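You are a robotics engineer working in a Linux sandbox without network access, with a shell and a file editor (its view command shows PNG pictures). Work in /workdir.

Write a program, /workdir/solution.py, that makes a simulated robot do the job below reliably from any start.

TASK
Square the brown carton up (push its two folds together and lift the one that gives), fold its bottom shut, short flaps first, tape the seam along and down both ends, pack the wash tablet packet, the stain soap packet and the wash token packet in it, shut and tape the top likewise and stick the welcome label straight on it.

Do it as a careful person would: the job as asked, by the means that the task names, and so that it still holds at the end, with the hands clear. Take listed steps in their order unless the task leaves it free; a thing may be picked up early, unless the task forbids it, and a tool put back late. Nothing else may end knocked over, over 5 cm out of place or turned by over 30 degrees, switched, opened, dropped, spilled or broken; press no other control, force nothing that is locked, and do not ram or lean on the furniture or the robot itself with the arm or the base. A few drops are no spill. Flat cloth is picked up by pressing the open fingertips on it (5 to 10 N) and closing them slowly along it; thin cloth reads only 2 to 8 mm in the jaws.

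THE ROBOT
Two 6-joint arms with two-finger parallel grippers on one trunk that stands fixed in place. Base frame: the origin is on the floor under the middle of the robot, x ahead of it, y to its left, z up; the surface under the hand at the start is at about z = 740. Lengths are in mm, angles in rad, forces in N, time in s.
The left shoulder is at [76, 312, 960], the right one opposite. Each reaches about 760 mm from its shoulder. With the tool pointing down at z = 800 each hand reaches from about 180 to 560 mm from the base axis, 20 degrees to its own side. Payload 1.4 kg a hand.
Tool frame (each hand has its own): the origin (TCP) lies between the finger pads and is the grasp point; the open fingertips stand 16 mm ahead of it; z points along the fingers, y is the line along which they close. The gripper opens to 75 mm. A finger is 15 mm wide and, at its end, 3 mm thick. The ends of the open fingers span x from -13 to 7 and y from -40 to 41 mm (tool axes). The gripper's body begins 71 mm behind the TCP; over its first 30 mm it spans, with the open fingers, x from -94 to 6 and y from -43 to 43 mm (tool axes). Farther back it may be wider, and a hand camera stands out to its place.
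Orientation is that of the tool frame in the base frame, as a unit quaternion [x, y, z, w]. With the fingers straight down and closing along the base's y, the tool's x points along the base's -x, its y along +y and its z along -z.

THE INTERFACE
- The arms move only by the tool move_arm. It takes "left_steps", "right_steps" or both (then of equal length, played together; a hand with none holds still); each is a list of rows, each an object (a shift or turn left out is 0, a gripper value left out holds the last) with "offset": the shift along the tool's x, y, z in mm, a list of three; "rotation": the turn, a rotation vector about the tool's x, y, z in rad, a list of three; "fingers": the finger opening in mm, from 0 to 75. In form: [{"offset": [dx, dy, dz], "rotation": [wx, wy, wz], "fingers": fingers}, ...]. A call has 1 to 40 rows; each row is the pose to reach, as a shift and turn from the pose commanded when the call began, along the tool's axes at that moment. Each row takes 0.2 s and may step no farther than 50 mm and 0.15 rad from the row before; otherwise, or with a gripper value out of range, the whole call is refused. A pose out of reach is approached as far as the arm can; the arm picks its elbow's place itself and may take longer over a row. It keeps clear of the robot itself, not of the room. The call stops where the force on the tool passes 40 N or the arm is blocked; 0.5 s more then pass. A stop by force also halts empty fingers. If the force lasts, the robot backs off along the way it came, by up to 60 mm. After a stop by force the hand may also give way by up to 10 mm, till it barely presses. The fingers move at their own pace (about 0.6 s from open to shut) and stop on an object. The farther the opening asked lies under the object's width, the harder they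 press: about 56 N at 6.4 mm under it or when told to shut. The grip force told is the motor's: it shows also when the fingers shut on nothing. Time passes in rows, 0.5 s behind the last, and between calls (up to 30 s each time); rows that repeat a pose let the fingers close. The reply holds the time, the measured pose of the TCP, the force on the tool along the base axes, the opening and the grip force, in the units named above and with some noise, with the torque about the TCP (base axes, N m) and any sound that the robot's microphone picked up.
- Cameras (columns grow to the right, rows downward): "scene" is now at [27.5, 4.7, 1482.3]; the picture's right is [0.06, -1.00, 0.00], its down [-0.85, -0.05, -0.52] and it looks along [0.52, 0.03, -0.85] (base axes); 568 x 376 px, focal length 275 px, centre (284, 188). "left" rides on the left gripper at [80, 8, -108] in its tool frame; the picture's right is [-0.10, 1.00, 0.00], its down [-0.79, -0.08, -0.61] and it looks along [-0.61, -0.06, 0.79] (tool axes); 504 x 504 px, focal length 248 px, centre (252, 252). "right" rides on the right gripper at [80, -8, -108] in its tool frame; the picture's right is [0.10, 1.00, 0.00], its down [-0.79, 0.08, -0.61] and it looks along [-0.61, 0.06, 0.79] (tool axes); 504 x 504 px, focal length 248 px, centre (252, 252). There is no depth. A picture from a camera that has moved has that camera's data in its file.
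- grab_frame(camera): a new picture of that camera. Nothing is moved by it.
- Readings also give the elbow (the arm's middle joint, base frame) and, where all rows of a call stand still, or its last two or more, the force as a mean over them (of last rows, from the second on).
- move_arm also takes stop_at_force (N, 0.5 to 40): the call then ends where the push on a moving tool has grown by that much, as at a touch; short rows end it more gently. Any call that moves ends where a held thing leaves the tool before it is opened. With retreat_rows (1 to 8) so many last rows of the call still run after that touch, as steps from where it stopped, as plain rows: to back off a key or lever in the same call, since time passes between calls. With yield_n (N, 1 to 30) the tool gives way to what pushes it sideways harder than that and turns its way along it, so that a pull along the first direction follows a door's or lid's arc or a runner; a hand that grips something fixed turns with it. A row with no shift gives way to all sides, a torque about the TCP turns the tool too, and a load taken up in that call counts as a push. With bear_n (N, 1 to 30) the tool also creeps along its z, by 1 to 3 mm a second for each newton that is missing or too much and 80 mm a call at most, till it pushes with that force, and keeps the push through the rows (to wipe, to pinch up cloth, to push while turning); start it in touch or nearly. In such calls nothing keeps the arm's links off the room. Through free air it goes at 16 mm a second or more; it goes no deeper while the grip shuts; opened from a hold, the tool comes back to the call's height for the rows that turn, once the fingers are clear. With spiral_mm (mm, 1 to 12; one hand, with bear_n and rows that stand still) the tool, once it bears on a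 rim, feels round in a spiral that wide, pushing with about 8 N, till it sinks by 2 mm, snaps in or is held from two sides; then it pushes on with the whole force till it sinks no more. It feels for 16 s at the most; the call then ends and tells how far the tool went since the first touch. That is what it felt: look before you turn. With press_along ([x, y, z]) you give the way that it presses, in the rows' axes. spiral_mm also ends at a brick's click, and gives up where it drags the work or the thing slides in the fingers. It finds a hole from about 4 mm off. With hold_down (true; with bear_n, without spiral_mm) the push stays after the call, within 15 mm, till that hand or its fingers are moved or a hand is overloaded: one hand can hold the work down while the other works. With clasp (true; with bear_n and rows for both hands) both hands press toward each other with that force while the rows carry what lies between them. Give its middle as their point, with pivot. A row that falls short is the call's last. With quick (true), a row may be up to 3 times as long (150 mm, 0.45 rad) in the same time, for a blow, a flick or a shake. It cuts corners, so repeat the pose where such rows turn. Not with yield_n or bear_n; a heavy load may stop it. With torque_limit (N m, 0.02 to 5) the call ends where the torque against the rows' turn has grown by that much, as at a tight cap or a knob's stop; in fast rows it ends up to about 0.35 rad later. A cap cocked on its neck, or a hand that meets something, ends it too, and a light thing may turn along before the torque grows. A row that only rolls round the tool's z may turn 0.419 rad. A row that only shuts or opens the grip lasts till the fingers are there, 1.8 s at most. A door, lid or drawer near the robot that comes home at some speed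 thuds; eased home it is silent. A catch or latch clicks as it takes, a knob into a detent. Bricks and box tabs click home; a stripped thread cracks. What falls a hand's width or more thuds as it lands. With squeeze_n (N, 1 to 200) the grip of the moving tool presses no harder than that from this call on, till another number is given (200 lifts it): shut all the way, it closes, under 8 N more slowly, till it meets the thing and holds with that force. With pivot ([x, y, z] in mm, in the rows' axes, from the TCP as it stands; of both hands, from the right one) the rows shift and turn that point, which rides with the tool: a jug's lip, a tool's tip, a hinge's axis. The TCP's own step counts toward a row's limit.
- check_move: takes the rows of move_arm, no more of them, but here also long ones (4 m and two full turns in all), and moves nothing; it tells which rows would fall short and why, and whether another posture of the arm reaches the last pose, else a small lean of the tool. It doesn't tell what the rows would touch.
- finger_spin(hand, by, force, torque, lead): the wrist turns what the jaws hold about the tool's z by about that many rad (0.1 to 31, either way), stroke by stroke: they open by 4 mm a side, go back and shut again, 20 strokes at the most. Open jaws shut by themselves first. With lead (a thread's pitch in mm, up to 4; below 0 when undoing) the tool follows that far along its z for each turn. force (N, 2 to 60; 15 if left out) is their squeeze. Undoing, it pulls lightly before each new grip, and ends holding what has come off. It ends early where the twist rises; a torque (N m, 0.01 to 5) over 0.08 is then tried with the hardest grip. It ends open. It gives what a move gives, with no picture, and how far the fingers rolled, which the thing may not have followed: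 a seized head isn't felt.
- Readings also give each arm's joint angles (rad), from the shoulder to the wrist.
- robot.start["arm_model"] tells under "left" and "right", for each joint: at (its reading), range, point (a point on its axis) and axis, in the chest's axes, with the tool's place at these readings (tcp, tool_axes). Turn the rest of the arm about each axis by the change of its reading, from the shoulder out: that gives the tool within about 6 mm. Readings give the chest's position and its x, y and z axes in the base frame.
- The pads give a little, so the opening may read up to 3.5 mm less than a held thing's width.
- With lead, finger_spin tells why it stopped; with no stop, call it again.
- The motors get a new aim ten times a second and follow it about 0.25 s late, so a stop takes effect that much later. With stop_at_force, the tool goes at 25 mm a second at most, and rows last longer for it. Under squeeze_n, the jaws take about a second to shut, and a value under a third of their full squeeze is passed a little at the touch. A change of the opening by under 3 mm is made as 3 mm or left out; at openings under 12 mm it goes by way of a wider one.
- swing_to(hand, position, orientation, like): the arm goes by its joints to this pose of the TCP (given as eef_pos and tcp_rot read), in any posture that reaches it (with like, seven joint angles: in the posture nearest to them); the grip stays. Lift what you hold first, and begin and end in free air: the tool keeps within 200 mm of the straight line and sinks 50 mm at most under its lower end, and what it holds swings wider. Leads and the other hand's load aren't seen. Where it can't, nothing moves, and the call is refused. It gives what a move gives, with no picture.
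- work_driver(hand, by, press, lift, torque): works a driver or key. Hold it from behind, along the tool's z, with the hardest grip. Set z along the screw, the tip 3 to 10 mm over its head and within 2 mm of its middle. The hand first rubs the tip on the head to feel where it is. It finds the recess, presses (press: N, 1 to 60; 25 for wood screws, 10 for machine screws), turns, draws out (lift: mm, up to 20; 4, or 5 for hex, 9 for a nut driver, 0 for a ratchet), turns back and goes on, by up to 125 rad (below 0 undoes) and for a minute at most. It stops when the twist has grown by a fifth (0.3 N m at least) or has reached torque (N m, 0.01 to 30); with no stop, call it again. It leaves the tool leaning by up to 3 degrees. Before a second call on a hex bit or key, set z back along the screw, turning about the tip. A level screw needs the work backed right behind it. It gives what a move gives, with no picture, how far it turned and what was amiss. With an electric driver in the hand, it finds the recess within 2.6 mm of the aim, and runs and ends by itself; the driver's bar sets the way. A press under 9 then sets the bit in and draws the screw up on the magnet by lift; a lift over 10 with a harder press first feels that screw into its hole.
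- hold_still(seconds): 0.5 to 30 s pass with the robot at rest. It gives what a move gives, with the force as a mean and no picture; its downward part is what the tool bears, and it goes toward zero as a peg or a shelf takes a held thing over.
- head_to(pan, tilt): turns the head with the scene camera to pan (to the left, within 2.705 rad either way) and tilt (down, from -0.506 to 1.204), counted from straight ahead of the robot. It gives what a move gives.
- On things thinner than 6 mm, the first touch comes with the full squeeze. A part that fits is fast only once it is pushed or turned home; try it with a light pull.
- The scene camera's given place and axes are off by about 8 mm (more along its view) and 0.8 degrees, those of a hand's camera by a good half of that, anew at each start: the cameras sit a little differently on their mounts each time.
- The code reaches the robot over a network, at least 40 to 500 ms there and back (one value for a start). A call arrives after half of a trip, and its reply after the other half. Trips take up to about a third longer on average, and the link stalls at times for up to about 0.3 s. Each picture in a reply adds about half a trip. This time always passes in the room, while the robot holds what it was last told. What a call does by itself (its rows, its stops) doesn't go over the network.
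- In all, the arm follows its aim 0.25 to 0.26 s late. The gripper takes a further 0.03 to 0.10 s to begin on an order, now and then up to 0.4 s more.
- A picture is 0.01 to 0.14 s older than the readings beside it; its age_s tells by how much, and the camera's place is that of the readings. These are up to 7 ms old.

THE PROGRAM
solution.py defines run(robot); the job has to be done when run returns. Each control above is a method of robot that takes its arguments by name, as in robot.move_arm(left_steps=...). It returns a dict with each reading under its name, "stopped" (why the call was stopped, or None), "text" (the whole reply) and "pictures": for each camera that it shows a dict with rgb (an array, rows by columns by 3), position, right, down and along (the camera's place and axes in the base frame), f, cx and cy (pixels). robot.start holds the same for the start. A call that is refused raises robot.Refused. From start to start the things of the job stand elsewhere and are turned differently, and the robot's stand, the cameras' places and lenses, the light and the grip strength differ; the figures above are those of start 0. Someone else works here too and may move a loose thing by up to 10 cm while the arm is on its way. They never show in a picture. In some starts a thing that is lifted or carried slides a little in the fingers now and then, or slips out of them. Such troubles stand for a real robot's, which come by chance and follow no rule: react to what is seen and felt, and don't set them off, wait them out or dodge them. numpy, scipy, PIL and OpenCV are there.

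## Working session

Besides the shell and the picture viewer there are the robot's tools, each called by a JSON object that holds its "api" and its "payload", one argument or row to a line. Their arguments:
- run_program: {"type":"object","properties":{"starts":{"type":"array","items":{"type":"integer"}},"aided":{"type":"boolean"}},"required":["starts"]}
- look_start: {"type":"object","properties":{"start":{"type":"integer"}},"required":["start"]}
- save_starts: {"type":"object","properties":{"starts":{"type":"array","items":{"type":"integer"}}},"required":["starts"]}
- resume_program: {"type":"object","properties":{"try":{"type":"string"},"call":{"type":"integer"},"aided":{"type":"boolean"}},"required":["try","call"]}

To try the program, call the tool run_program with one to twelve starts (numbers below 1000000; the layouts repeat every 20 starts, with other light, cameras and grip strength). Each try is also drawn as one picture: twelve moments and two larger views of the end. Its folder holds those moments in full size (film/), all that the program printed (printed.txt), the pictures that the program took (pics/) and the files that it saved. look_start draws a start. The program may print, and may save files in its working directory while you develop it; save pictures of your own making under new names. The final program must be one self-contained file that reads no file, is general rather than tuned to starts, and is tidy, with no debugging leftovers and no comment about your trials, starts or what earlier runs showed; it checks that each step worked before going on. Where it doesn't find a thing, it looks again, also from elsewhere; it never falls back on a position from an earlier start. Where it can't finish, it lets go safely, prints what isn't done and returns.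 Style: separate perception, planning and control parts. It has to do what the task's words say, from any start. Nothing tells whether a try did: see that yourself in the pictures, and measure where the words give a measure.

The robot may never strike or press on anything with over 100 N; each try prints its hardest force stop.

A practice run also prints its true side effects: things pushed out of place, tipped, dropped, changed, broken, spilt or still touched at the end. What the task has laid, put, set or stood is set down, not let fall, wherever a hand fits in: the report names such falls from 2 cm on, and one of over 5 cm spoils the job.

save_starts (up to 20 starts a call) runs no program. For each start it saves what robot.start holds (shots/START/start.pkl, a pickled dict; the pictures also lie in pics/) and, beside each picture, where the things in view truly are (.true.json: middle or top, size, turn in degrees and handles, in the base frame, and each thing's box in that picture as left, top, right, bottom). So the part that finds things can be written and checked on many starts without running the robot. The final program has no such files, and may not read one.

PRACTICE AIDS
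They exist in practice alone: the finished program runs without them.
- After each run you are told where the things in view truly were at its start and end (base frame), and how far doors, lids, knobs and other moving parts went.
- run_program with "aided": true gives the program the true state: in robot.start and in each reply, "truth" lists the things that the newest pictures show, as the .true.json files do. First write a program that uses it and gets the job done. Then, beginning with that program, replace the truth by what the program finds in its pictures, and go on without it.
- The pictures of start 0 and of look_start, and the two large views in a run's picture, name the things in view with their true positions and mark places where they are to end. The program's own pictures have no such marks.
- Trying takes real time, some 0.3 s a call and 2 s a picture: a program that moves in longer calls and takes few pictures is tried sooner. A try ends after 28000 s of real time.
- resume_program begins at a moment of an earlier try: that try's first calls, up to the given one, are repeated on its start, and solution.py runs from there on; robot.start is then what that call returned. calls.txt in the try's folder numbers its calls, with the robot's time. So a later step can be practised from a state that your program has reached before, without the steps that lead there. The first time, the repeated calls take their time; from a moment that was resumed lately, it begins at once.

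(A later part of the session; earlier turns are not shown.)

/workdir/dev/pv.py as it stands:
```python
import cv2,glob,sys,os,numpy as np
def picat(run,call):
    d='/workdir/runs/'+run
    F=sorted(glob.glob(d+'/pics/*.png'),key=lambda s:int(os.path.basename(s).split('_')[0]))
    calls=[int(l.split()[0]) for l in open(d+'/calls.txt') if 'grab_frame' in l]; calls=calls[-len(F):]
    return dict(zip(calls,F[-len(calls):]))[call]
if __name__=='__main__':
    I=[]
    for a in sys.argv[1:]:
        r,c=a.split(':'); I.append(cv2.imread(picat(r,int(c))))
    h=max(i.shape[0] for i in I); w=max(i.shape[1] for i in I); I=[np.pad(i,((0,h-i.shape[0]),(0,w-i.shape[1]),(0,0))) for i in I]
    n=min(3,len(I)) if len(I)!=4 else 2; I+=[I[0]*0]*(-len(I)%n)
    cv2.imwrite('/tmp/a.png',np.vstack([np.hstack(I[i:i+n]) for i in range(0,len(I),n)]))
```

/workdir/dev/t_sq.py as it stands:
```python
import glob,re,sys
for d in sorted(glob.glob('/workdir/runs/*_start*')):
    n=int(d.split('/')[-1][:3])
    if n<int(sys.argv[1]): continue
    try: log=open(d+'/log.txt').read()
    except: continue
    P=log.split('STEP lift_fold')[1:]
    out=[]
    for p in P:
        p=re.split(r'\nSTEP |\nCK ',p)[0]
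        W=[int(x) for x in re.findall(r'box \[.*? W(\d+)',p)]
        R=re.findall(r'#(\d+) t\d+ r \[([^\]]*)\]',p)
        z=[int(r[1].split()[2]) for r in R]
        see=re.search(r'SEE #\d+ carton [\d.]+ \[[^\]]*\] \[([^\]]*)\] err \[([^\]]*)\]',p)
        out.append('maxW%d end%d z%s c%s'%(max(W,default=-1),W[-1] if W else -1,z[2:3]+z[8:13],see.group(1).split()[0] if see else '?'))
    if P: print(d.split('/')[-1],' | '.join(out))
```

```bash
cd /workdir; cat src/s_carton.py
```

```text
BENT = 35 * DEG        # a long flap that leans in this far can be pressed flat from above


class CartonWork(Worker):
    """Squaring, turning and folding the carton."""
    fold_height = 5.8       # over the table: the fingertip has to meet the fold's edge, neither under nor over it

    def slide(self, goal, load):
        """Press on the flat or shut carton with both hands and slide it to a place, or some of the way."""
        carton = self.carton

        def plan(pose):
            route = slide_route(carton, pose, goal, self.around(carton), self.scene.table)
            route = route[:max(3, np.searchsorted(np.maximum.accumulate(gap_between(pose, route)[1]), 50 * DEG))]
            moves = max(sliding_moves(self.arms, carton, route), key=lambda pair: self.mark(pair, HERE, carton))
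            return self.ways(moves, HERE, carton)

        paths = self.approach(carton, plan)
        self.control.follow(part(paths, 1), 10)
        self.control.follow({arm: dragging(arm, path[1:-1], load) for arm, path in paths.items()}, 10)
        self.control.lift(self.arms)
        self.scene.poses[carton] = ridden(self.scene.poses[carton], paths, 1, -2)
        self.eyes.confirm(carton, self.arms)

    def slide_flat(self):
        """Slide the flat carton to where both hands can get at its folds."""
        carton, goal = self.carton, self.stations.flat
        for _ in range(6):
            pose = self.scene.poses[carton]
            if np.less(gap_between(pose, goal), (45, 0.2)).all() and self.mark(squaring_moves(self.arms), pose, carton) > 0:
                return
            self.slide(goal, 6)

    def square_up(self):
        """Open the flat carton into a tube."""
        for _ in range(7):
            if self.carton.flat():
                self.slide_flat()
            if self.carton.shape[0] >= 58 * DEG:
                return
            self.lift_fold()
            self.eyes.tell_stance(flat_or_open)
        raise Trouble("the carton does not open")

    def lift_fold(self):
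        """Push the two folds together, lift the one that gives, and take it far enough over that the tube stays open."""
        carton, control, (left, right) = self.carton, self.control, self.arms
        corner = carton.shape[0]
        paths = self.approach(carton, lambda pose: self.ways(squaring_moves(self.arms, corner), pose, carton))
        pose, angles, lifting = self.scene.poses[carton], squaring_angles(corner), Contact(right)
        outward, hinge = pose[:3, 0], carry(pose, [(LONG - SHORT * np.cos(corner)) / 2, 0, 0])
        control.follow(part(paths, 1), 10)
        control.follow({arm: arm.pressing(path[1], -3 * EZ) for arm, path in paths.items()}, 6)
        bar = shift(0, 0, left.tip()[2] - TABLE) @ paths[left][3]
        arc = shift(0, 0, right.tip()[2] - TABLE + self.fold_height - 3) @ paths[right][3:]
        barring = shift(14 * -outward + 3 * EZ) @ bar, shift(3 * EZ) @ bar, *[left.pressing(bar, -3 * EZ)] * 3
        for held, gap in zip(barring, (14, 10, 6, 2, -5)):
            control.follow({left: held, right: lifting.command(shift(gap * outward) @ arc[0])}, 6)
            lifting.learn(0.8 * (gap > 0))

        def push(k, force, rise=0.0, step=8.0):
            slope = min(angles[k], 90 * DEG) / 2.5
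            inward = -np.cos(slope) * outward - np.sin(slope) * EZ
            control.follow({left: left.pressing(bar, 0.7 * force * outward - 4 * EZ),
                            right: lifting.command(shift(0, 0, rise) @ arc[k], force * inward)}, step)
            lifting.learn(0.6 if angles[k] < 40 * DEG else 0.2)

        def overshot():
            return np.hypot((right.tip() - hinge) @ outward, right.tip()[2] - TABLE) < SHORT - 16

        def start_opening():
            """Lift the fold of the flat carton under a hard push; the folds come nearer to each other only if it opens.

            Returns by how much higher the fingertip should meet the fold if it does not.
            """
            for force in (3, 6, 9):
                push(0, force)
            if overshot():
                return -2.5
            shut = self.span()
            for force, rise in ((12, 4), (13, 12), (14, 22)):
                push(0, force, rise)
            for force in (14, 20):
                push(1, force)
                push(2, 9)
                if self.span() < shut - 3:
                    return -1.5 * overshot()
            return 2.0

        higher = start_opening() if carton.flat() else 0.0
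        if higher:
            push(0, 6, 4)
            push(0, 0, 4)
            self.fold_height = np.clip(self.fold_height + higher, 1, 11)
        else:
            for k in range(3 if carton.flat() else 0, len(angles)):
                push(k, np.interp(angles[k], np.array([30, 45, 60]) * DEG, [9, 5, 4]))
            for k in np.flatnonzero(angles > 70 * DEG)[-2::-1]:
                push(k, 0, step=12)
            carton.expect(corner=(75, 10))
        control.follow({arm: shift(-arm.side * 35 * outward + 25 * EZ) @ arm.pose() for arm in self.arms}, 10)
        self.scene.poses[carton] = pose @ shift(SHORT / 2 * (np.cos(carton.shape[0]) - np.cos(corner)), 0, 0)

    def clasping(self, start, goal, spin=0.0):
        """Each hand's mark and move for taking the carton from start to goal."""
        clasp = Clasp(self.carton, start, goal, spin)
        kinds = [clasp.holding_move] if spin else [clasp.holding_move, clasp.shoving_move]
        marked = [[(self.mark([move], HERE, self.carton), move) for move in (kind(arm) for kind in kinds)] for arm in self.arms]
        return zip(*(max(options, key=lambda option: option[0]) for options in marked))

    def clasp(self, goal, spin=0.0):
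        """Take the carton between both hands to a place, spinning it about the line between them."""
        carton, control, openings = self.carton, self.control, {}

        def plan(pose):
            _, moves = self.clasping(pose, goal, spin)
            openings.update({move.arm: move.opening for move in moves})
            return self.ways(moves, HERE, carton)

        def pressed(arm, which, force):
            tips = [place(paths[hand][which] @ TIP) for hand in (arm, arm.other)]
            return arm.pressing(paths[arm][which], force * unit(tips[1] - tips[0]) + EZ)

        def squeezing(which):
            return {arm: pressed(arm, which, squeeze) for arm in self.arms}

        paths = self.approach(carton, plan, openings)
        give = max(gap_between(pressed(arm, np.s_[:], 9), path)[0].max() for arm, path in paths.items())
        squeeze = 9 if spin else 9 * min(1, 45 / give)      # the robot halts an arm that trails its command too far
        control.follow(part(paths, 1), 15)
        control.settle(part(paths, 1), 3)
        control.follow(part(paths, 2), 8)
        control.follow(squeezing(2), 4)
        span = self.span()
        for some in np.array_split(np.arange(3, len(paths[self.left]) - 3), 1 + int(spin)):
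            control.follow(squeezing(some), 12, 0.08)
            if self.span() < span - 18:     # the fingertips have slipped off the walls
                control.follow({arm: shift(0, 0, np.array([0, 40])) @ shift(0, arm.side * 30, 0) @ path[some[-1]] for arm, path in paths.items()}, 10)
                return
        control.follow(squeezing(-3), 5)
        control.follow(part(paths, np.s_[-3:-1]), 6)
        control.follow(part(paths, -1), 15)
        self.scene.poses[carton] = goal

    def shift_shut(self, goal):
        """Take the shut carton to a place, or as far toward it as the hands can turn it at once."""
        carton, pose = self.carton, self.scene.poses[self.carton]
        stages = blend(pose, nearest_like(goal, pose), np.array([1, 0.7, 0.5, 0.3]))
        marks = np.array([sorted(next(self.clasping(pose, stage))) for stage in stages])
        best = np.minimum(marks, [0.0, 0.3]).sum(1).argmax()        # one hand with a good hold is enough
        if marks[best, 0] > HOPELESS:
            self.clasp(stages[best])
            self.eyes.confirm(carton, self.arms)

    def stand_up(self):
        """Tip the open tube so that its bottom flaps point up."""
        if self.carton.stance == "lying":
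            self.square_up()
            self.tip_up()
        self.eyes.tell_stance(open_tube)
        if self.carton.stance == "lying":
            raise Trouble("the carton did not stand up")

    def tip_up(self):
        """Lift the lying tube by its near upper flap, over its far edge, until it stands."""
        carton, control, station = self.carton, self.control, self.stations.crosswise["on flaps"]

        def move(pose, arm, goal):
            return tipping_move(arm, carton, tipped(carton, facing_right(pose), goal))

        def mark(way):
            return self.mark([move(self.scene.poses[carton], *way)], HERE, carton) - gap_between(way[1], station)[0] / 300

        goals = shift(np.linspace(0, -min(station[0, 3] - 315, inside(self.scene.table, place(station)) - 50), 3), 0, 0) @ station
        arm, goal = max(itertools.product(self.arms, goals), key=mark)
        path = self.approach(carton, lambda pose: self.ways([move(pose, arm, goal)], HERE, carton), 44)[arm]
        level = np.flatnonzero(gap_between(path[0], path)[1] < 0.1)[-1]
        control.settle({arm: path[0]})
        control.follow({arm: path[1]}, 10)
        control.settle({arm: path[1]})
        control.grip([arm], 20)
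        control.follow({arm: path[2:level + 1]}, 8)
        control.grip([arm], 0, squeeze_n=200)
        carton.stance, carton.shape[0], self.scene.poses[carton] = "on flaps", np.pi - carton.shape[0], goal
        control.follow({arm: path[level:-1]}, 10, 0.06)
        control.grip([arm], 50)
        control.follow({arm: path[-1]})

    def turn_over(self):
        """Stand the carton on its taped bottom; if it slips in the hands, it may come to rest on an end wall first."""
        carton, station = self.carton, self.stations.flipping

        def ease(pose):
            return min(next(self.clasping(pose, nearest_like(station, pose), spin)))

        for _ in range(4):
            self.eyes.tell_stance(half_shut)
            if carton.stance == "on bottom":
                return
            spin = np.pi if carton.stance == "on flaps" else np.pi / 2
            for slack in (0.1, 0.3, 0.6, 1.0):
                if ease(self.scene.poses[carton]) > ease(station) - slack:
                    break
                self.shift_shut(station)
            self.clasp(nearest_like(station, self.scene.poses[carton]), spin)
        raise Trouble("the carton does not turn over")

    def turn_by_flap(self, goal):
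        """Take the carton to a place by one of its upright long flaps."""
        carton, control = self.carton, self.control

        def plan(pose):
            route = slide_route(carton, pose, nearest_like(goal, pose), self.around(carton), self.scene.table)
            moves = [flap_carrying_move(arm, carton, route) for arm in self.arms]
            return self.ways([max(moves, key=lambda move: self.mark([move], HERE, carton))], HERE, carton)

        (arm, path), = self.approach(carton, plan, 50).items()
        control.follow({arm: path[1]}, 12)
        control.settle({arm: path[1]})
        control.grip([arm], 0, squeeze_n=200)
        control.follow({arm: shift(0, 0, 3) @ path[1:-1]}, 12, 0.08)
        control.settle({arm: path[-2]})
        control.grip([arm], 50)
        control.follow({arm: path[-1]})
        self.scene.poses[carton] = path[-2] @ inv(path[1]) @ self.scene.poses[carton]
        self.eyes.locate(carton)

    def bring(self, goal, moves, facing):
        """See to it that the standing carton is near a station and that some moves can be done on it."""
        carton = self.carton
        for _ in range(4):
            pose = self.scene.poses[carton]
            distance, angle = gap_between(pose, nearest_like(goal, pose))
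            if distance < 40 and angle < 0.15 and (self.mark(moves, facing(pose) @ carton.middle(), carton)
                                                   > self.mark(moves, goal @ carton.middle(), carton) - 0.25):
                return
            if carton.shape[[1, 3]].max() < 20 * DEG:
                self.turn_by_flap(goal)
            else:
                self.shift_shut(goal)

    def crosswise(self):
        self.bring(self.stations.crosswise[self.carton.stance], crosswise_moves(self.arms, self.carton.stance), facing_right)

    def true_up(self):
        """Make the standing tube square, so that its short flaps fit between the long walls."""
        carton, control = self.carton, self.control

        def plan(pose):
            route = blend(facing_right(pose), self.stations.crosswise[carton.stance], np.linspace(0, 1, 4))
            return self.ways(truing_moves(self.arms, route, np.linspace(carton.shape[0], past_square, 4)), HERE, carton)

        for _ in range(4):
            skew = np.pi / 2 - carton.shape[0]
            if abs(skew) < 5.5 * DEG:
                return
            past_square = np.pi / 2 + np.clip(skew, -10 * DEG, 10 * DEG)
            paths = self.approach(carton, plan, 50)
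            control.follow(part(paths, 1), 12)
            control.settle(part(paths, 1))
            control.grip(self.arms, 0, squeeze_n=200)
            control.follow(part(paths, np.s_[2:-1]), 10, 0.08)
            control.settle(part(paths, -2), 2.5)
            control.grip(self.arms, 50)
            control.follow(part(paths, -1))
            self.scene.poses[carton] = nearest_like(self.stations.crosswise[carton.stance], self.scene.poses[carton])
            carton.expect(corner=(90, 8))
            self.eyes.locate(carton)

    def lengthwise(self):
        self.bring(self.stations.lengthwise[self.carton.stance], closing_moves(self.arms), facing_ahead)

    def fold_shut(self):
        """Fold the upper flaps in, the short ones first; each of them only if it still stands."""
        carton = self.carton
        if carton.shape[[2, 4]].min() < 45 * DEG:
            self.crosswise()
            if carton.stance == "on flaps":
                self.true_up()
            self.fold_short_flaps()
        for arm in self.arms:
            self.lengthwise()
            if carton.shape[self.long_flap(arm)] < BENT:
                self.fold_long_flap(arm)

    def long_flap(self, arm):
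        """The number in the carton's shape of the long flap on a hand's side."""
        return 1 if arm.side * self.scene.poses[self.carton][0, 0] > 0 else 3

    def fold_short_flaps(self):
        """Fold both short flaps in and pinch them against their walls, so that they spring back no higher than level."""
        carton, control = self.carton, self.control
        paths = self.approach(carton, lambda pose: self.ways(short_flap_moves(self.arms), facing_right(pose) @ carton.middle(), carton), 60)
        left_way = facing_right(self.scene.poses[carton])[:3, 0] * -1

        def deep(inset, up=0.0):
            return {arm: shift(arm.side * (18 - inset) * left_way + up * EZ) @ path[-1] for arm, path in paths.items()}

        control.follow(part(paths, 1), 10)
        control.settle(part(paths, 1), 3)
        control.follow(part(paths, np.s_[2:]), 6)
        control.follow(deep(10, -6), 2, fingers=dict.fromkeys(self.arms, (60, 40)), squeeze_n=15)
        control.follow(deep(3, -10), 2, fingers=dict.fromkeys(self.arms, (40, 30)))
        for opening in (18, 11, 32):
            control.grip(self.arms, opening)
        control.follow(deep(15), 4, fingers=dict.fromkeys(self.arms, (32, 55)), squeeze_n=200)
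        control.follow(deep(15, 70), 8)
        control.follow(deep(15, 125), 15)
        carton.expect(corner=(89, 3), long=(0, 4), short=(90, 12))
        self.eyes.locate(carton)
        if not short_flaps_in(self.eyes.views[0], facing_right(self.scene.poses[carton]) @ carton.middle()):
            carton.expect(short=(0, 20))
            raise Trouble("a short flap has not stayed down")

    def fold_long_flap(self, arm):
        """Bend the long flap on a hand's side deep in; it springs back about half way."""
        carton, control = self.carton, self.control
        paths = self.approach(carton, lambda pose: self.ways(long_flap_moves(arm), facing_ahead(pose) @ carton.middle(), carton))
        push, back, work = paths[arm], paths[arm.other], facing_ahead(self.scene.poses[carton]) @ carton.middle()
        outward, hinge = arm.side * work[:3, 1], carry(work, [0, arm.side * (SHORT + BOARD) / 2, LONG_HINGE])
        control.follow({arm: push[1], arm.other: blend(back[0], back[1], 0.9)}, 10)
        control.settle({arm: push[1], arm.other: back[1]}, 3)
        force, backing = 2.5, 1.0
        for _ in range(30):     # each hand pushes only square to the card, so that it does not slide on it
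            inward, up = (hinge - arm.tip()) @ outward, (arm.tip() - hinge)[2]
            angle = np.arctan2(inward, up) + 12 * DEG
            if angle > 99 * DEG or force > 11:
                break
            way, along = -np.cos(angle) * outward - np.sin(angle) * EZ, np.cos(angle) * EZ - np.sin(angle) * outward
            tip = hinge + np.clip(np.hypot(inward, up), 44, 53) * along
            hand = moved_to(blend(push[1], push[-1], np.clip(angle / (90 * DEG), 0, 1)), tip) @ inv(TIP)
            control.follow({arm: arm.pressing(hand, force * way),
                            arm.other: arm.other.pressing(back[1], (backing + 1.2 * force * np.cos(angle)) * outward - EZ)}, 7)
            force = max(force + 0.13 * (tip - arm.tip()) @ way, 0)
            backing += 0.1 * (place(back[1] @ TIP) - arm.other.tip()) @ outward
        control.follow({arm: shift(0, 0, 4) @ arm.pose(), arm.other: back[0]}, 8)
        control.follow({arm: [shift(y * outward + z * EZ) @ push[-1] for y, z in ((3, 25), (21, 55), (48, 85))]}, 10)
        flap = self.long_flap(arm)
        carton.shape[flap], carton.doubt[flap] = 48 * DEG, 10 * DEG
        self.eyes.confirm(carton, self.arms)
        if self.gauge_long_flap(arm) < BENT:
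            raise Trouble("a long flap has not stayed bent")

    def gauge_long_flap(self, arm):
        """Note how far the latest pictures show the long flap on a hand's side to be folded."""
        carton, flap = self.carton, self.long_flap(arm)
        carton.shape[flap] = long_flap_fold(self.eyes.views, carton, self.scene.poses[carton], flap, self.scene.outlines([carton]))
        return carton.shape[flap]


def ridden(pose, paths, first, last):
    """Where a thing gets to that lies under the fingertips of both hands while they go along their paths."""
    def line(k):
        a, b = (place(path[k] @ TIP) for path in paths.values())
        return frame((a + b) / 2, EZ, b - a)
    return line(last) @ inv(line(first)) @ pose
```

```bash
cd /workdir/dev; sed -n 425,452p ../runs/112_start48/log.txt | cut -c1-210; echo; python3 t_sq.py 112 2>&1 | cut -c1-200 | head -30
```

```text
      box [431  36 -21] z866 tilt0 up180 W87 BB=46 BT=5 FB=90 LB=95 RB=94
   #262 t374 r [413  -1 929] lag [3 0 8] F [-3 -2  2] w 0.0 m0.55
   #262 t374 l [463 139 905] lag [0 0 0] F [-1  0  0] w 0.0 m0.38
      box [433  38 -21] z867 tilt0 up180 W88 BB=46 BT=2 FB=68 LB=95 RB=94
   #263 t377 r [399 -29 998] lag [-1  1 -4] F [0 1 0] w 0.0 m0.49
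      box [438  51 -21] z866 tilt0 up180 W87 BB=46 BT=2 FB=47 LB=95 RB=94
SEE #266 carton 1.70 [434  54 -21] [90 46 96 48 96] err [-4.5  2.8  0. ] z866 W87 BB=46 BT=2 FB=47 LB=95 RB=94
CK fold_long_flap 267
CK 5-fold 268
   cpu 14
==== STEP tape the bottom #268
STEP fetch_gun
STEP carry_low right tape gun 
   #270 t384 r [ 454 -398  808] lag [0 0 1] F [-4  1 -1] w 59.7 m0.40
      box [439  51 -21] z866 tilt0 up180 W87 BB=46 BT=2 FB=47 LB=95 RB=94
SEE #272 tape gun 1.77 [ 508 -385   -2] err [4.3 2.6 0.2]
   #273 t387 r [ 458 -401  764] lag [ 0 -1 17] F [-5  1  8] w 59.7 m0.42
   #274 t388 r [ 458 -399  764] lag [ 2 -1 34] F [ 1 -2 13] w 59.7 m0.42
   #275 t389 r [ 458 -400  763] lag [ 3 -1 50] F [-7 -1 19] w 59.7 m0.42
   #276 t390 r [ 458 -400  762] lag [ 6 -1 64] F [-4 -2 26] w 59.7 m0.42
   #277 t391 r [ 464 -396  759] lag [12  3 62] F [ 1 -1 -1] w 21.9 m0.41
   HALT stopped in row 1 (right hand): the force on the tool passed its limit at 40 N (the readings are from after the stop); the commanded pose is now the measured one gap 90
   #278 t397 r [ 485 -430  771] lag [ 5  0 -2] F [ 3 -1 -2] w 24.3 m0.33
      held err [  1.1 -10.7 -11.6] yaw -116.0 tilt 1
   #279 t398 r [ 484 -432  780] lag [10 -3  8] F [ 3 -1  1] w 24.3 m0.30
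      held err [  5.   -8.6 -20.9] yaw -117.0 tilt 0
   #280 t398 r [ 484 -432  779] lag [15 -7 16] F [-2  0  3] w 24.3 m0.30
      held err [  5.2  -8.8 -19.7] yaw -117.0 tilt 0

112_start47 maxW135 end74 z[737, 745, 745, 746, 748, 756] c2
112_start48 maxW135 end77 z[739, 747, 748, 748, 750, 760] c2
112_start49 maxW135 end78 z[737, 744, 745, 746, 748, 756] c2
112_start50 maxW2 end2 z[740, 749, 748, 747, 750, 770] c2 | maxW2 end2 z[740, 747, 747, 747, 748, 766] c2 | maxW2 end2 z[740, 747, 746, 745, 746, 766] c2 | maxW135 end79 z[739, 742, 742, 743, 745, 754
112_start51 maxW135 end80 z[737, 745, 745, 745, 746, 756] c2
112_start52 maxW2 end2 z[742, 751, 750, 750, 752, 778] c2 | maxW135 end78 z[742, 750, 749, 749, 750, 758] c2
112_start53 maxW135 end79 z[737, 744, 744, 745, 747, 755] c2
112_start54 maxW135 end78 z[738, 746, 745, 745, 749, 756] c2
```

```bash
cd /workdir; cat src/m_control.py
```

```text
# ======================================================================================================================
# Control
# ======================================================================================================================


def in_rows(paths, step, spin):
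    """Cut paths of equal length into rows no longer than a step and a spin."""
    gaps = [gap_between(path[:-1], path[1:]) for path in paths.values()]
    time = np.r_[0, np.cumsum(np.max([np.maximum(d / step, a / spin) for d, a in gaps], 0) + 1e-6)]
    long = np.flatnonzero(np.diff(time) > 1)
    corners = np.unique(np.r_[0, long, long + 1, len(time) - 1])
    ticks = np.concatenate([np.linspace(time[a], time[b], int(np.ceil(time[b] - time[a])) + 1)[1:]
                            for a, b in zip(corners, corners[1:])])
    at = np.interp(ticks, time, np.arange(len(time)))
    leg = np.minimum(at.astype(int), len(time) - 2)
    return {arm: blend(path[leg], path[leg + 1], at - leg) for arm, path in paths.items()}


class Control:
    """Moves the two arms and takes pictures. Poses are true ones; the robot is told them in its own terms."""

    def __init__(self, robot, scene):
        self.robot, self.scene = robot, scene
        self.left, self.right = self.arms = Arm("left"), Arm("right")
        self.left.other, self.right.other = self.right, self.left
        self.nominal = {arm: Arm(arm.name) for arm in self.arms}    # the arms as the robot believes them to be
        self.scene_camera = None                                    # its true pose, once that is known
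        self.excess = {}                                            # of brightness, for each hand's camera and for None
        self.unsure = set(self.arms)                                # arms whose command is known only roughly
        self.halted, self.sounds = None, []
        self.note(robot.start)
        self.told = {arm: self.read_joints(arm) for arm in self.arms}       # the postures last commanded
        for arm, nominal in self.nominal.items():
            arm.camera = nominal.camera = inv(nominal.pose(self.told[arm])) @ told_pose(robot.start["pictures"][arm.name])

    def note(self, reply):
        self.reply = reply
        self.sounds += [str(value) for key, value in reply.items() if "heard" in key or "sound" in key]
        for arm in self.arms:
            arm.q, arm.width = self.read_joints(arm), reply[arm.name + "_width"]

    def read_joints(self, arm):
        T = shift(self.reply[arm.name + "_eef_pos"])
        T[:3, :3] = Rotation.from_quat(self.reply[arm.name + "_tcp_rot"]).as_matrix()
        return self.nominal[arm].joints(T)

    def meant(self, arm):
        """The posture that the last command should give in free air."""
        return self.told[arm] - arm.sag(self.told[arm])

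    def aim(self, arm):
        return arm.pose(self.meant(arm))

    def view(self, arm=None):
        """A new picture of a hand's camera, or of the scene camera."""
        name = arm.name if arm else "scene"
        picture = self.robot.grab_frame(camera=name)["pictures"][name]
        pose = told_pose(picture) if self.scene_camera is None else self.scene_camera
        if arm:
            arm.q = self.nominal[arm].joints(told_pose(picture) @ inv(self.nominal[arm].camera))
            pose = arm.pose() @ arm.camera
        return View(picture, pose, np.concatenate([a.hiding() for a in self.arms]), self.excess.get(arm, 0.0))

    def play(self, rows, fingers=None, **options):
        """Send rows of poses ({arm: poses}, of equal length). Returns how many were done before any halt.

        `fingers` gives for an arm an opening, or a first and a last one.
        """
        postures = {arm: arm.joints(poses) for arm, poses in rows.items()}
        postures = {arm: within_limits(q + arm.sag(q)) for arm, q in postures.items()}
        count = len(next(iter(rows.values())))
        for first in range(0, count, 40):
            steps = {}
            for arm, q in postures.items():
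                relative = inv(self.nominal[arm].pose(self.told[arm])) @ self.nominal[arm].pose(q[first:first + 40])
                steps[arm.name + "_steps"] = [dict(offset=p.tolist(), rotation=w.tolist())
                                              for p, w in zip(place(relative), rotvec(relative))]
                if fingers and arm in fingers:
                    ramp = np.linspace(*np.broadcast_to(fingers[arm], 2), count + 1)[1 + first:]
                    for row, opening in zip(steps[arm.name + "_steps"], ramp):
                        row["fingers"] = float(min(opening, OPEN))
            strain = {arm: self.told[arm] - arm.q for arm in rows}
            try:
                self.note(self.robot.move_arm(**steps, **options))
            except self.robot.Refused as refusal:
                raise Trouble("a move was refused: %s" % refusal) from None
            self.halted = self.reply["stopped"] or next(("%s: %s" % item for item in self.reply.items() if "out of reach" in item[0]), None)
            if self.reply["stopped"]:
                self.told.update({arm: arm.q for arm in rows})
            elif self.halted:
                self.told.update({arm: arm.q + strain[arm] for arm in rows})
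                self.unsure |= set(rows)
            if self.halted:
                return first + int(re.findall(r"row (\d+)", self.halted + " row 1")[0]) - 1
            self.told.update({arm: q[first:first + 40][-1] for arm, q in postures.items()})
        return count

    def follow(self, paths, step=20.0, spin=0.1, fingers=None, **options):
        """Go straight from pose to pose ({arm: pose or poses}), the hands in step with each other."""
        for _ in range(8):
            rows = in_rows({arm: np.r_[self.aim(arm)[None], np.reshape(path, (-1, 4, 4))] for arm, path in paths.items()}, step, spin)
            done = self.play(rows, fingers, **options)
            if not self.halted or "stop_at_force" in options:
                return
            if "left the tool" not in self.halted or any(arm.holding for arm in paths):
                break
            paths = {arm: poses[done:] for arm, poses in rows.items()}      # empty fingers that brush card can seem to lose it
            fingers = fingers and {arm: np.ravel(opening)[-1] for arm, opening in fingers.items()}
        raise Trouble("a move ended early: " + self.halted)

    def grip(self, arms, opening, **options):
        """Open or shut the jaws, and again if the robot halts them on the way."""
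        for _ in range(3):
            self.play({arm: self.aim(arm)[None] for arm in arms}, dict.fromkeys(arms, opening), **options)
            if "left the tool" not in (self.halted or ""):
                break

    def lift(self, arms, by=50.0):
        """Stop pressing and go straight up."""
        self.follow({arm: shift(0, 0, np.array([6, by])) @ arm.pose() for arm in arms}, 12)

    def ease_off(self, arm, fingers=None):
        """Stop pressing and draw a hand back a little, as far as that can be done."""
        back = shift(0, 0, 20) @ arm.pose() @ shift(0, 0, -25)
        self.play(in_rows({arm: np.array([self.aim(arm), arm.pose()])}, 10, 0.1), fingers)
        self.play(in_rows({arm: np.array([self.aim(arm), back])}, 10, 0.1))

    def restate(self, arm):
        """Tell a hand in free air its pose outright, if a call that fell short has left its command in doubt."""
        if arm in self.unsure:
            q = within_limits(self.told[arm], 0.05)
            self.told[arm], T = q, self.nominal[arm].pose(q)
            with contextlib.suppress(self.robot.Refused):
                self.note(self.robot.swing_to(hand=arm.name, position=place(T).tolist(), like=np.insert(q, 2, 0).tolist(),
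                                              orientation=Rotation.from_matrix(T[:3, :3]).as_quat().tolist()))
                self.unsure.discard(arm)

    def travel(self, arm, goal, opening=None, without=(), step=40.0):
        """Bring a hand to a pose through free air, round whatever is in the way."""
        q = arm.joints(goal)
        if joint_margin(q) < -0.02:
            raise Trouble("a place is out of the %s hand's reach" % arm.name)
        hand = arm.hand_balls() if opening is None else np.r_[arm.hand_balls(max(opening, arm.width)), finger_balls(min(opening, arm.width))]
        for room in (22, 35, 50):
            self.restate(arm)
            way = route(arm, arm.q, q, hand, self.scene.blocks(without), arm.other.hiding(), room)
            postures = [np.linspace(a, b, int(np.abs(b - a).max() / 0.05) + 2)[1:] for a, b in zip(way, way[1:])]
            try:
                return self.follow({arm: arm.pose(np.concatenate(postures))}, step, 0.13 * step / 40, None if opening is None else {arm: opening})
            except Trouble:
                if room == 50 or "out of reach" not in (self.halted or ""):
                    raise

    def corrected(self, arm, goal, gain=1.0):
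        """The command that should bring a hand to a pose under the load that it bears now."""
        return arm.pose(within_limits(self.meant(arm) + gain * (arm.joints(goal) - arm.q)))

    def settle(self, goals, within=1.5):
        """Take up the sag and friction of the joints, so that the hands reach the given poses."""
        for _ in range(3):
            if all(np.linalg.norm(place(T @ TIP) - arm.tip()) < within for arm, T in goals.items()):
                break
            self.follow({arm: self.corrected(arm, T) for arm, T in goals.items()})


class Contact:
    """Leads a tool point from pose to pose while it bears on something, and learns what the stiffness model misses."""

    def __init__(self, arm, point=place(TIP)):
        self.arm, self.point = arm, point
        self.trim, self.goal, self.normal = np.zeros(6), None, None

    def at(self):
        return carry(self.arm.pose(), self.point)

    def command(self, goal, force=np.zeros(3)):
        arm, q = self.arm, self.arm.joints(goal)
        self.goal, self.normal = goal, unit(force + 1e-9) * np.any(force)
        return arm.pose(q + arm.strain(q, force, self.point) + self.trim)

    def learn(self, gain=0.6):
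        """Trim the next commands by what the last one has missed, except in the direction of the force."""
        along = self.normal * ((self.at() - carry(self.goal, self.point)) @ self.normal)
        self.trim = np.clip(self.trim + gain * (self.arm.joints(shift(along) @ self.goal) - self.arm.q), -0.12, 0.12)
```

```bash
cd /workdir; cat src/u_tape.py src/n_stroke.py
```

```text
class TapeWork(CartonWork):
    """Taping a seam."""

    def tape_seam(self):
        """Tape the upper seam; a second strip goes over one that was heard to fail."""
        carton = self.carton
        if not self.right.holding:
            self.fold_shut()
            self.fetch_gun()
        try:
            sound = self.lay_strip() or self.lay_strip()
            self.put_back(self.right)
            self.eyes.locate(carton)
            if not seam_taped(self.eyes.views, self.scene.poses[carton] @ carton.middle()):
                raise Trouble("the tape does not cover the seam")
        except Trouble:
            carton.expect(long=(65, 25))
            raise
        if not sound:
            raise Trouble("the tape does not reach down both ends in one piece")

    def fetch_gun(self):
        """Take the gun in the grip for taping; it has to be turned round on the table for that."""
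        arm, scene = self.right, self.scene
        if self.mark([wielding_move(arm)], scene.poses[GUN], GUN) < -0.5:
            self.carry_low(arm, GUN, regrip_spot(arm, scene, self.stations.taken, functools.partial(self.carrying_mark, arm, GUN)))
            self.eyes.confirm(GUN, [arm])
        path = self.approach(GUN, lambda pose: self.ways([wielding_move(arm)], pose, GUN), GUN.opening)[arm]
        self.take(arm, GUN, path[1])
        self.eyes.note_grip(arm)
        self.control.follow({arm: path[0]}, 10)

    def return_gun(self):
        home = self.taken_from[GUN][0]
        for _ in range(3):
            if np.less(gap_between(self.scene.poses[GUN], home), (15, 0.15)).all():
                return
            self.carry_low(self.right, GUN, home)
            self.eyes.confirm(GUN, [self.right])
        raise Trouble("the tape gun is not back in its place")

    def hold_flaps_down(self):
        """Press both long flaps flat with the left hand's fingers astride the seam."""
        carton, control, arm = self.carton, self.control, self.left
        astride = taping_moves(self.arms)[1]
        path = self.approach(carton, lambda pose: self.ways([astride], facing_ahead(pose) @ carton.middle(), carton), OPEN)[arm]
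        fingers = Contact(arm)
        control.settle({arm: path[0]}, 3)
        control.follow({arm: shift(0, 0, 35) @ path[1]}, 10)
        control.follow({arm: fingers.command(shift(0, 0, 15) @ path[1], -8 * EZ)}, 6, fingers={arm: (OPEN, 50)})
        for force in (12, 12, HOLDING_FORCE):
            fingers.learn()
            control.follow({arm: fingers.command(path[1], -force * EZ)}, 6)
        carton.expect(long=(89, 2))
        self.eyes.glance(carton, [arm])

    def shift_hold(self, move):
        """Take the left hand to another hold on the carton while the roller holds it."""
        control, left = self.control, self.left
        path = move.path(facing_ahead(self.scene.poses[self.carton]) @ self.carton.middle(), self.around(self.carton))
        control.lift([left], 40)
        control.travel(left, path[0], 0, step=25)
        control.follow({left: path[1]}, 10)
        control.follow({left: left.pressing(path[1], -move.push * EZ)}, 8)

    def check_grip(self):
        """Allow for a little sliding of the gun in the fingers; after more, it has to be laid down and taken anew."""
        arm, meant = self.right, self.right.grip
        self.eyes.gauge_grip(arm)
        if gap_between(meant, arm.grip)[1] > 11 * DEG:
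            if arm.margin(hovering(self.taken_from[GUN][-1] @ arm.grip[None], 70)).min() < 0.1:
                arm.grip = blend(meant, arm.grip, 0.3)
            raise Trouble("the tape gun has slid in the fingers")

    def lay_strip(self):
        """Lay one strip up the far end, along the seam and down the near end, and cut it. Returns whether it sounded right."""
        carton, control, (left, right) = self.carton, self.control, self.arms
        self.hold_flaps_down()
        lane = facing_ahead(self.scene.poses[carton]) @ carton.middle() @ LANE
        beside, behind = taping_moves(self.arms)[2:]
        control.travel(right, lane @ gun_in_lane(*STROKE[0]) @ right.grip, step=25)
        self.check_grip()
        stroke = Stroke(control, lane)
        for _ in range(2):
            stroke.roll(*STROKE[0])
        stroke.up_far_end()
        if not stroke.heard("rip"):
            raise Trouble("the tape does not stick")
        self.shift_hold(beside)
        for along in np.linspace(-90, 106, 12):
            stroke.roll(*on_top(along), (0, -ROLLING_FORCE))
        self.shift_hold(behind)
        along_top = stroke.heard("rip")
        stroke.down_near_end()
        sound = stroke.heard("rip") > along_top and not stroke.heard("snap")
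        stroke.cut()
        control.lift([left], 50)
        control.travel(left, rest_pose(left))
        return sound

class Stroke:
    """Leads the tape gun's roller round the carton. The roller's touches correct the lane, and the tape's sounds are counted."""

    def __init__(self, control, lane):
        self.control, self.arm, self.lane = control, control.right, lane
        self.roller = Contact(self.arm, carry(inv(self.arm.grip), ROLLER))
        self.first_sound = len(control.sounds)

    def pose(self, along, up, slope):
        return self.lane @ gun_in_lane(along, up, slope) @ self.arm.grip

    def at(self):
        return carry(inv(self.lane), self.roller.at())

    def heard(self, sound):
        return " ".join(self.control.sounds[self.first_sound:]).count(sound)

    def roll(self, along, up, slope, push=(0, 0), feel=10.0, gain=0.6):
        """Lead the roller to a place; where it pushes, it keeps to the surface that it has met."""
        goal, force = np.array([along, 0.0, up]), np.array([push[0], 0.0, push[1]])
        normal = unit(force + 1e-9) * np.any(force)
        goal += normal * np.clip((self.at() - goal) @ normal, -feel, feel)
        self.control.follow({self.arm: self.roller.command(self.pose(goal[0], goal[2], slope), self.lane[:3, :3] @ force)}, 6)
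        self.roller.learn(gain)
        if (self.at() - [along, 0, up]) @ normal > 22:
            raise Trouble("the carton gave way under the tape gun")

    def stick(self, along, up, slope, way):
        """Press the roller on an end wall until the tape is heard to stick. Returns the push to go on with."""
        before = self.heard("rip")
        self.roll(along, up, slope, (2.5 * way, 0), feel=0)
        for force in (4, 5, 6, 7):
            self.roll(along, up, slope, (force * way, 0))
            if self.heard("rip") > before:
                break
        return max(ROLLING_FORCE, force + 0.5) * way, 0

    def up_far_end(self):
        for _ in range(2):
            self.roll(-END - 20, -START_DEPTH, 95)
        push = self.stick(-END, -START_DEPTH, 95, 1)
        self.lane = self.lane @ shift(np.clip(self.at()[0] + END - 1, -15, 15), 0, 0)
        for up, slope in ((-22, 94), (-13, 92), (-5, 91)):
            self.roll(-END, up, slope, push)
        self.roll(-END, -2, 90)
        for _ in range(3):
            self.roll(-END + 2, 17, 90)
            if self.at()[2] > 13:
                break
        for _ in range(4):
            self.roll(-102, 15, 88, (0, -1), feel=0, gain=0.8)
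            if self.at()[0] > -107:
                break
        for force in (ROLLING_FORCE, 9):
            self.roll(-102, 12, 88, (0, -force))

    def down_near_end(self):
        self.lane = self.lane @ shift(0, 0, np.clip(self.at()[2] + 1 - ROLLER_RADIUS, -10, 10))
        self.roll(END - 12, 13, 40, gain=0.3)
        self.roll(END + 4, 6, 39, gain=0.5)
        for _ in range(4):
            self.roll(END + 7, -14, 38, gain=0.7)
            if self.at()[2] < -9:
                break
        push = self.stick(END, -13, 38, -1)
        for up in (-23, -33, -CUT_DEPTH, -CUT_DEPTH):
            self.roll(END, up, 38, push)

    def cut(self):
        """Tip the gun against the near end until its blade is heard to cut, and take it away."""
        before = self.heard("snap")
        for slope in range(44, 75, 6):
            self.roll(END, -CUT_DEPTH, slope, (-ROLLING_FORCE, 0))
            if self.heard("snap") > before:
                break
        self.roll(END + 30, -38, 55)
```

```bash
cd /workdir/dev; python3 pv.py 112_start48:270 112_start48:271 112_start48:272 >/dev/null 2>&1; sed -n 452,462p ../runs/112_start48/log.txt | cut -c1-170; grep -n "def carrying_move" -A22 ../src/i_moves.py; grep -n "#%d" extra.py dbg.py | head -3
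```

```text
      held err [  5.2  -8.8 -19.7] yaw -117.0 tilt 0
   #281 t399 r [ 484 -431  779] lag [21 -8 23] F [ 0 -1  5] w 24.3 m0.30
      held err [  4.6  -9.9 -19.6] yaw -117.0 tilt 0
   #282 t400 r [ 484 -431  778] lag [ 22 -10  35] F [ 0  0 10] w 24.0 m0.31
      held err [  4.6  -9.3 -18.9] yaw -117.0 tilt 0
   #283 t401 r [ 484 -431  778] lag [ 6 -2 22] F [-4  2  9] w 24.0 m0.32
   #284 t402 r [ 482 -429  765] lag [4 0 9] F [ 1 -1  3] w 60.0 m0.32
   #285 t404 r [ 478 -427  817] lag [-4  2 -9] F [ 0  0 -1] w 60.0 m0.32
SEE #287 tape gun 1.84 [ 477 -484 -117] err [-1.2  1.8  0.5]
   #288 t411 r [ 482 -432  814] lag [-3  1 -3] F [ 3 -1  0] w 60.0 m0.38
SEE #290 tape gun 1.87 [ 478 -483 -116] err [-0.   2.6  0.7]
44:def carrying_move(arm, thing, route):
45-    """Take a packet or the gun and carry it just above the table along a route."""
46-    if thing is GUN:
47-        slants = np.array([15, 0, 30, 45, -15])
48-        grips, cost = np.array([gun_grip(slant, False) for slant in slants]), np.abs(slants - 10) / 150
49-    else:
50-        grips, cost = packet_grips(thing, [0, -15, 15, -30, 30, -45, 45], [0, -10, 10])
51-    return Move(arm, hovering(route @ grips[:, None], 60, 60), cost, thing.opening, room=10)
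52-
53-
54-def picking_move(arm, packet):
55-    """Take a packet from straight above, high up, so that the fingers will find room beside the others in the carton."""
56-    grips, cost = packet_grips(packet, [0], depth=PACKING_DEPTH)
57-    return Move(arm, hovering(grips[:, None], 70), cost, packet.opening, room=10)
58-
59-
60-def packing_move(arm, packet):
61-    """Lower a packet into the carton, whose seam runs from left to right.
62-
63-    The hand fits only in the middle, and the short flaps will sweep the ends. So the first packet is pushed to the near
64-    wall afterwards, the second goes beyond it with the hand leaning, and the small one goes on the second.
65-    """
66-    x, under, pitch = {TABLETS: (0, 0, 0), SOAP: (27, 0, 15), TOKENS: (22, SOAP.size[2], 9)}[packet]
dbg.py:14:        log('   #%d t%.0f'%(CALLS[0],s.reply['time']),a.name[0],a.tip().round().astype(int),'lag',(a.tip()-place(rows[a][-1]@TIP)).round().astype(int),'F',np.round(s.reply[a.name+'_ft_force']).astype(int),'w',a.width,'m%.2f'%joint_margin(a.q),*[(k,v) for k,v in s.reply.items() if 'heard' in k or 'sound' in k])
dbg.py:108:    ok=_update(s,thing,views); t=s.control.robot.fresh(); P=s.scene.poses.get(thing); out=['SEE #%d'%CALLS[0],thing.name,'%.2f'%STATE['mark'],xyy(P) if ok else 'LOST']
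dbg.py:187:        name=steps[job.n][0]; log('==== STEP',name,'#%d'%CALLS[0]); t0=time.process_time()
```

View /tmp/a.png

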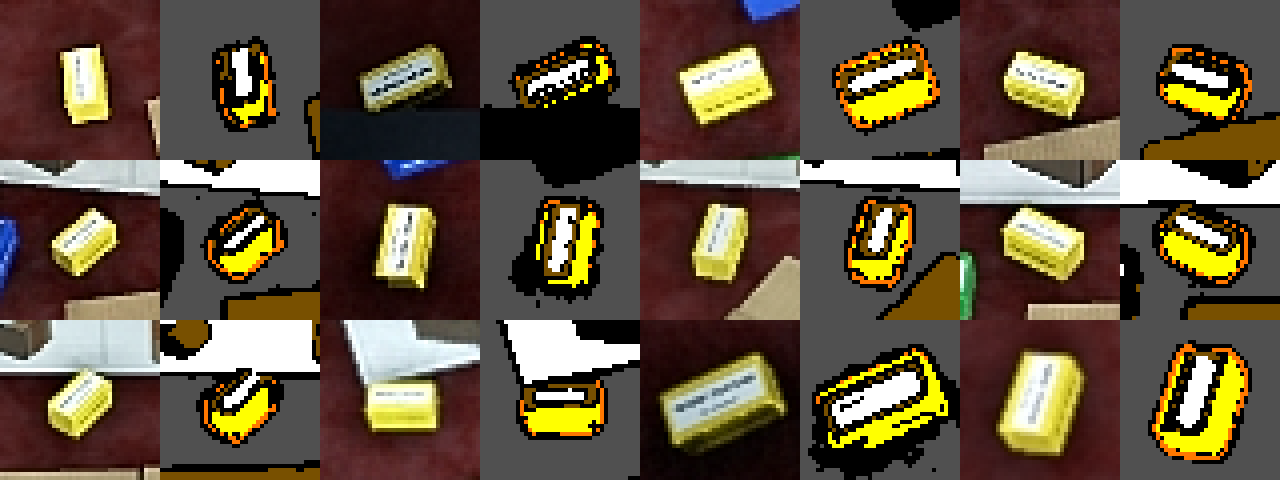

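```bash
cd /workdir/dev; cat pv.py; sed -n 268,280p ../runs/112_start48/calls.txt | cut -c1-120; python3 pv.py 112_start48:271 112_start48:272; sed -n 25,43p ../src/i_moves.py
```

```text
import cv2,glob,sys,os,numpy as np
def picat(run,call):
    d='/workdir/runs/'+run
    F=sorted(glob.glob(d+'/pics/*.png'),key=lambda s:int(os.path.basename(s).split('_')[0]))
    calls=[int(l.split()[0]) for l in open(d+'/calls.txt') if 'grab_frame' in l]; calls=calls[-len(F):]
    return dict(zip(calls,F[-len(calls):]))[call]
if __name__=='__main__':
    I=[]
    for a in sys.argv[1:]:
        r,c=a.split(':'); I.append(cv2.imread(picat(r,int(c))))
    h=max(i.shape[0] for i in I); w=max(i.shape[1] for i in I); I=[np.pad(i,((0,h-i.shape[0]),(0,w-i.shape[1]),(0,0))) for i in I]
    n=min(3,len(I)) if len(I)!=4 else 2; I+=[I[0]*0]*(-len(I)%n)
    cv2.imwrite('/tmp/a.png',np.vstack([np.hstack(I[i:i+n]) for i in range(0,len(I),n)]))
268 381.0 s hold_still
269 381.0 s grab_frame
270 384.5 s move_arm
271 384.5 s grab_frame
272 384.6 s grab_frame
273 387.4 s move_arm
274 388.2 s move_arm
275 389.1 s move_arm
276 389.9 s move_arm
277 390.8 s move_arm
278 396.8 s move_arm
279 397.6 s move_arm
280 398.3 s move_arm

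def hovering(paths, first=60.0, last=None):
    """Paths that begin, and may end, some way above."""
    ends = [shift(0, 0, last) @ paths[..., -1:, :, :]] if last else []
    return np.concatenate([shift(0, 0, first) @ paths[..., :1, :, :], paths] + ends, -3)


def packet_grips(packet, tilts, leans=(0,), alongs=(0,), depth=22.0):
    """Ways of holding a packet by its long sides, in its own frame, and their costs."""
    tilt, lean, along, flip = (column[:, 0] for column in grid(tilts, leans, alongs, [0, 180]))
    tips = shift(along, 0, packet.size[2] / 2 - depth) @ turn(EY, -tilt * DEG) @ turn(EX, lean * DEG)
    return turn(EZ, flip * DEG) @ tips @ DOWN @ inv(TIP), np.abs(tilt - tilts[0]) / 150 + np.abs(lean) / 40


def gun_grip(slant, backward):
    """The tool in the gun's frame. Only a hand that holds the gun backward can lead it through the stroke."""
    return frame([-50, -16, -6], np.array([np.sin(slant * DEG), 0, -np.cos(slant * DEG)]), EX if backward else -EX)
```

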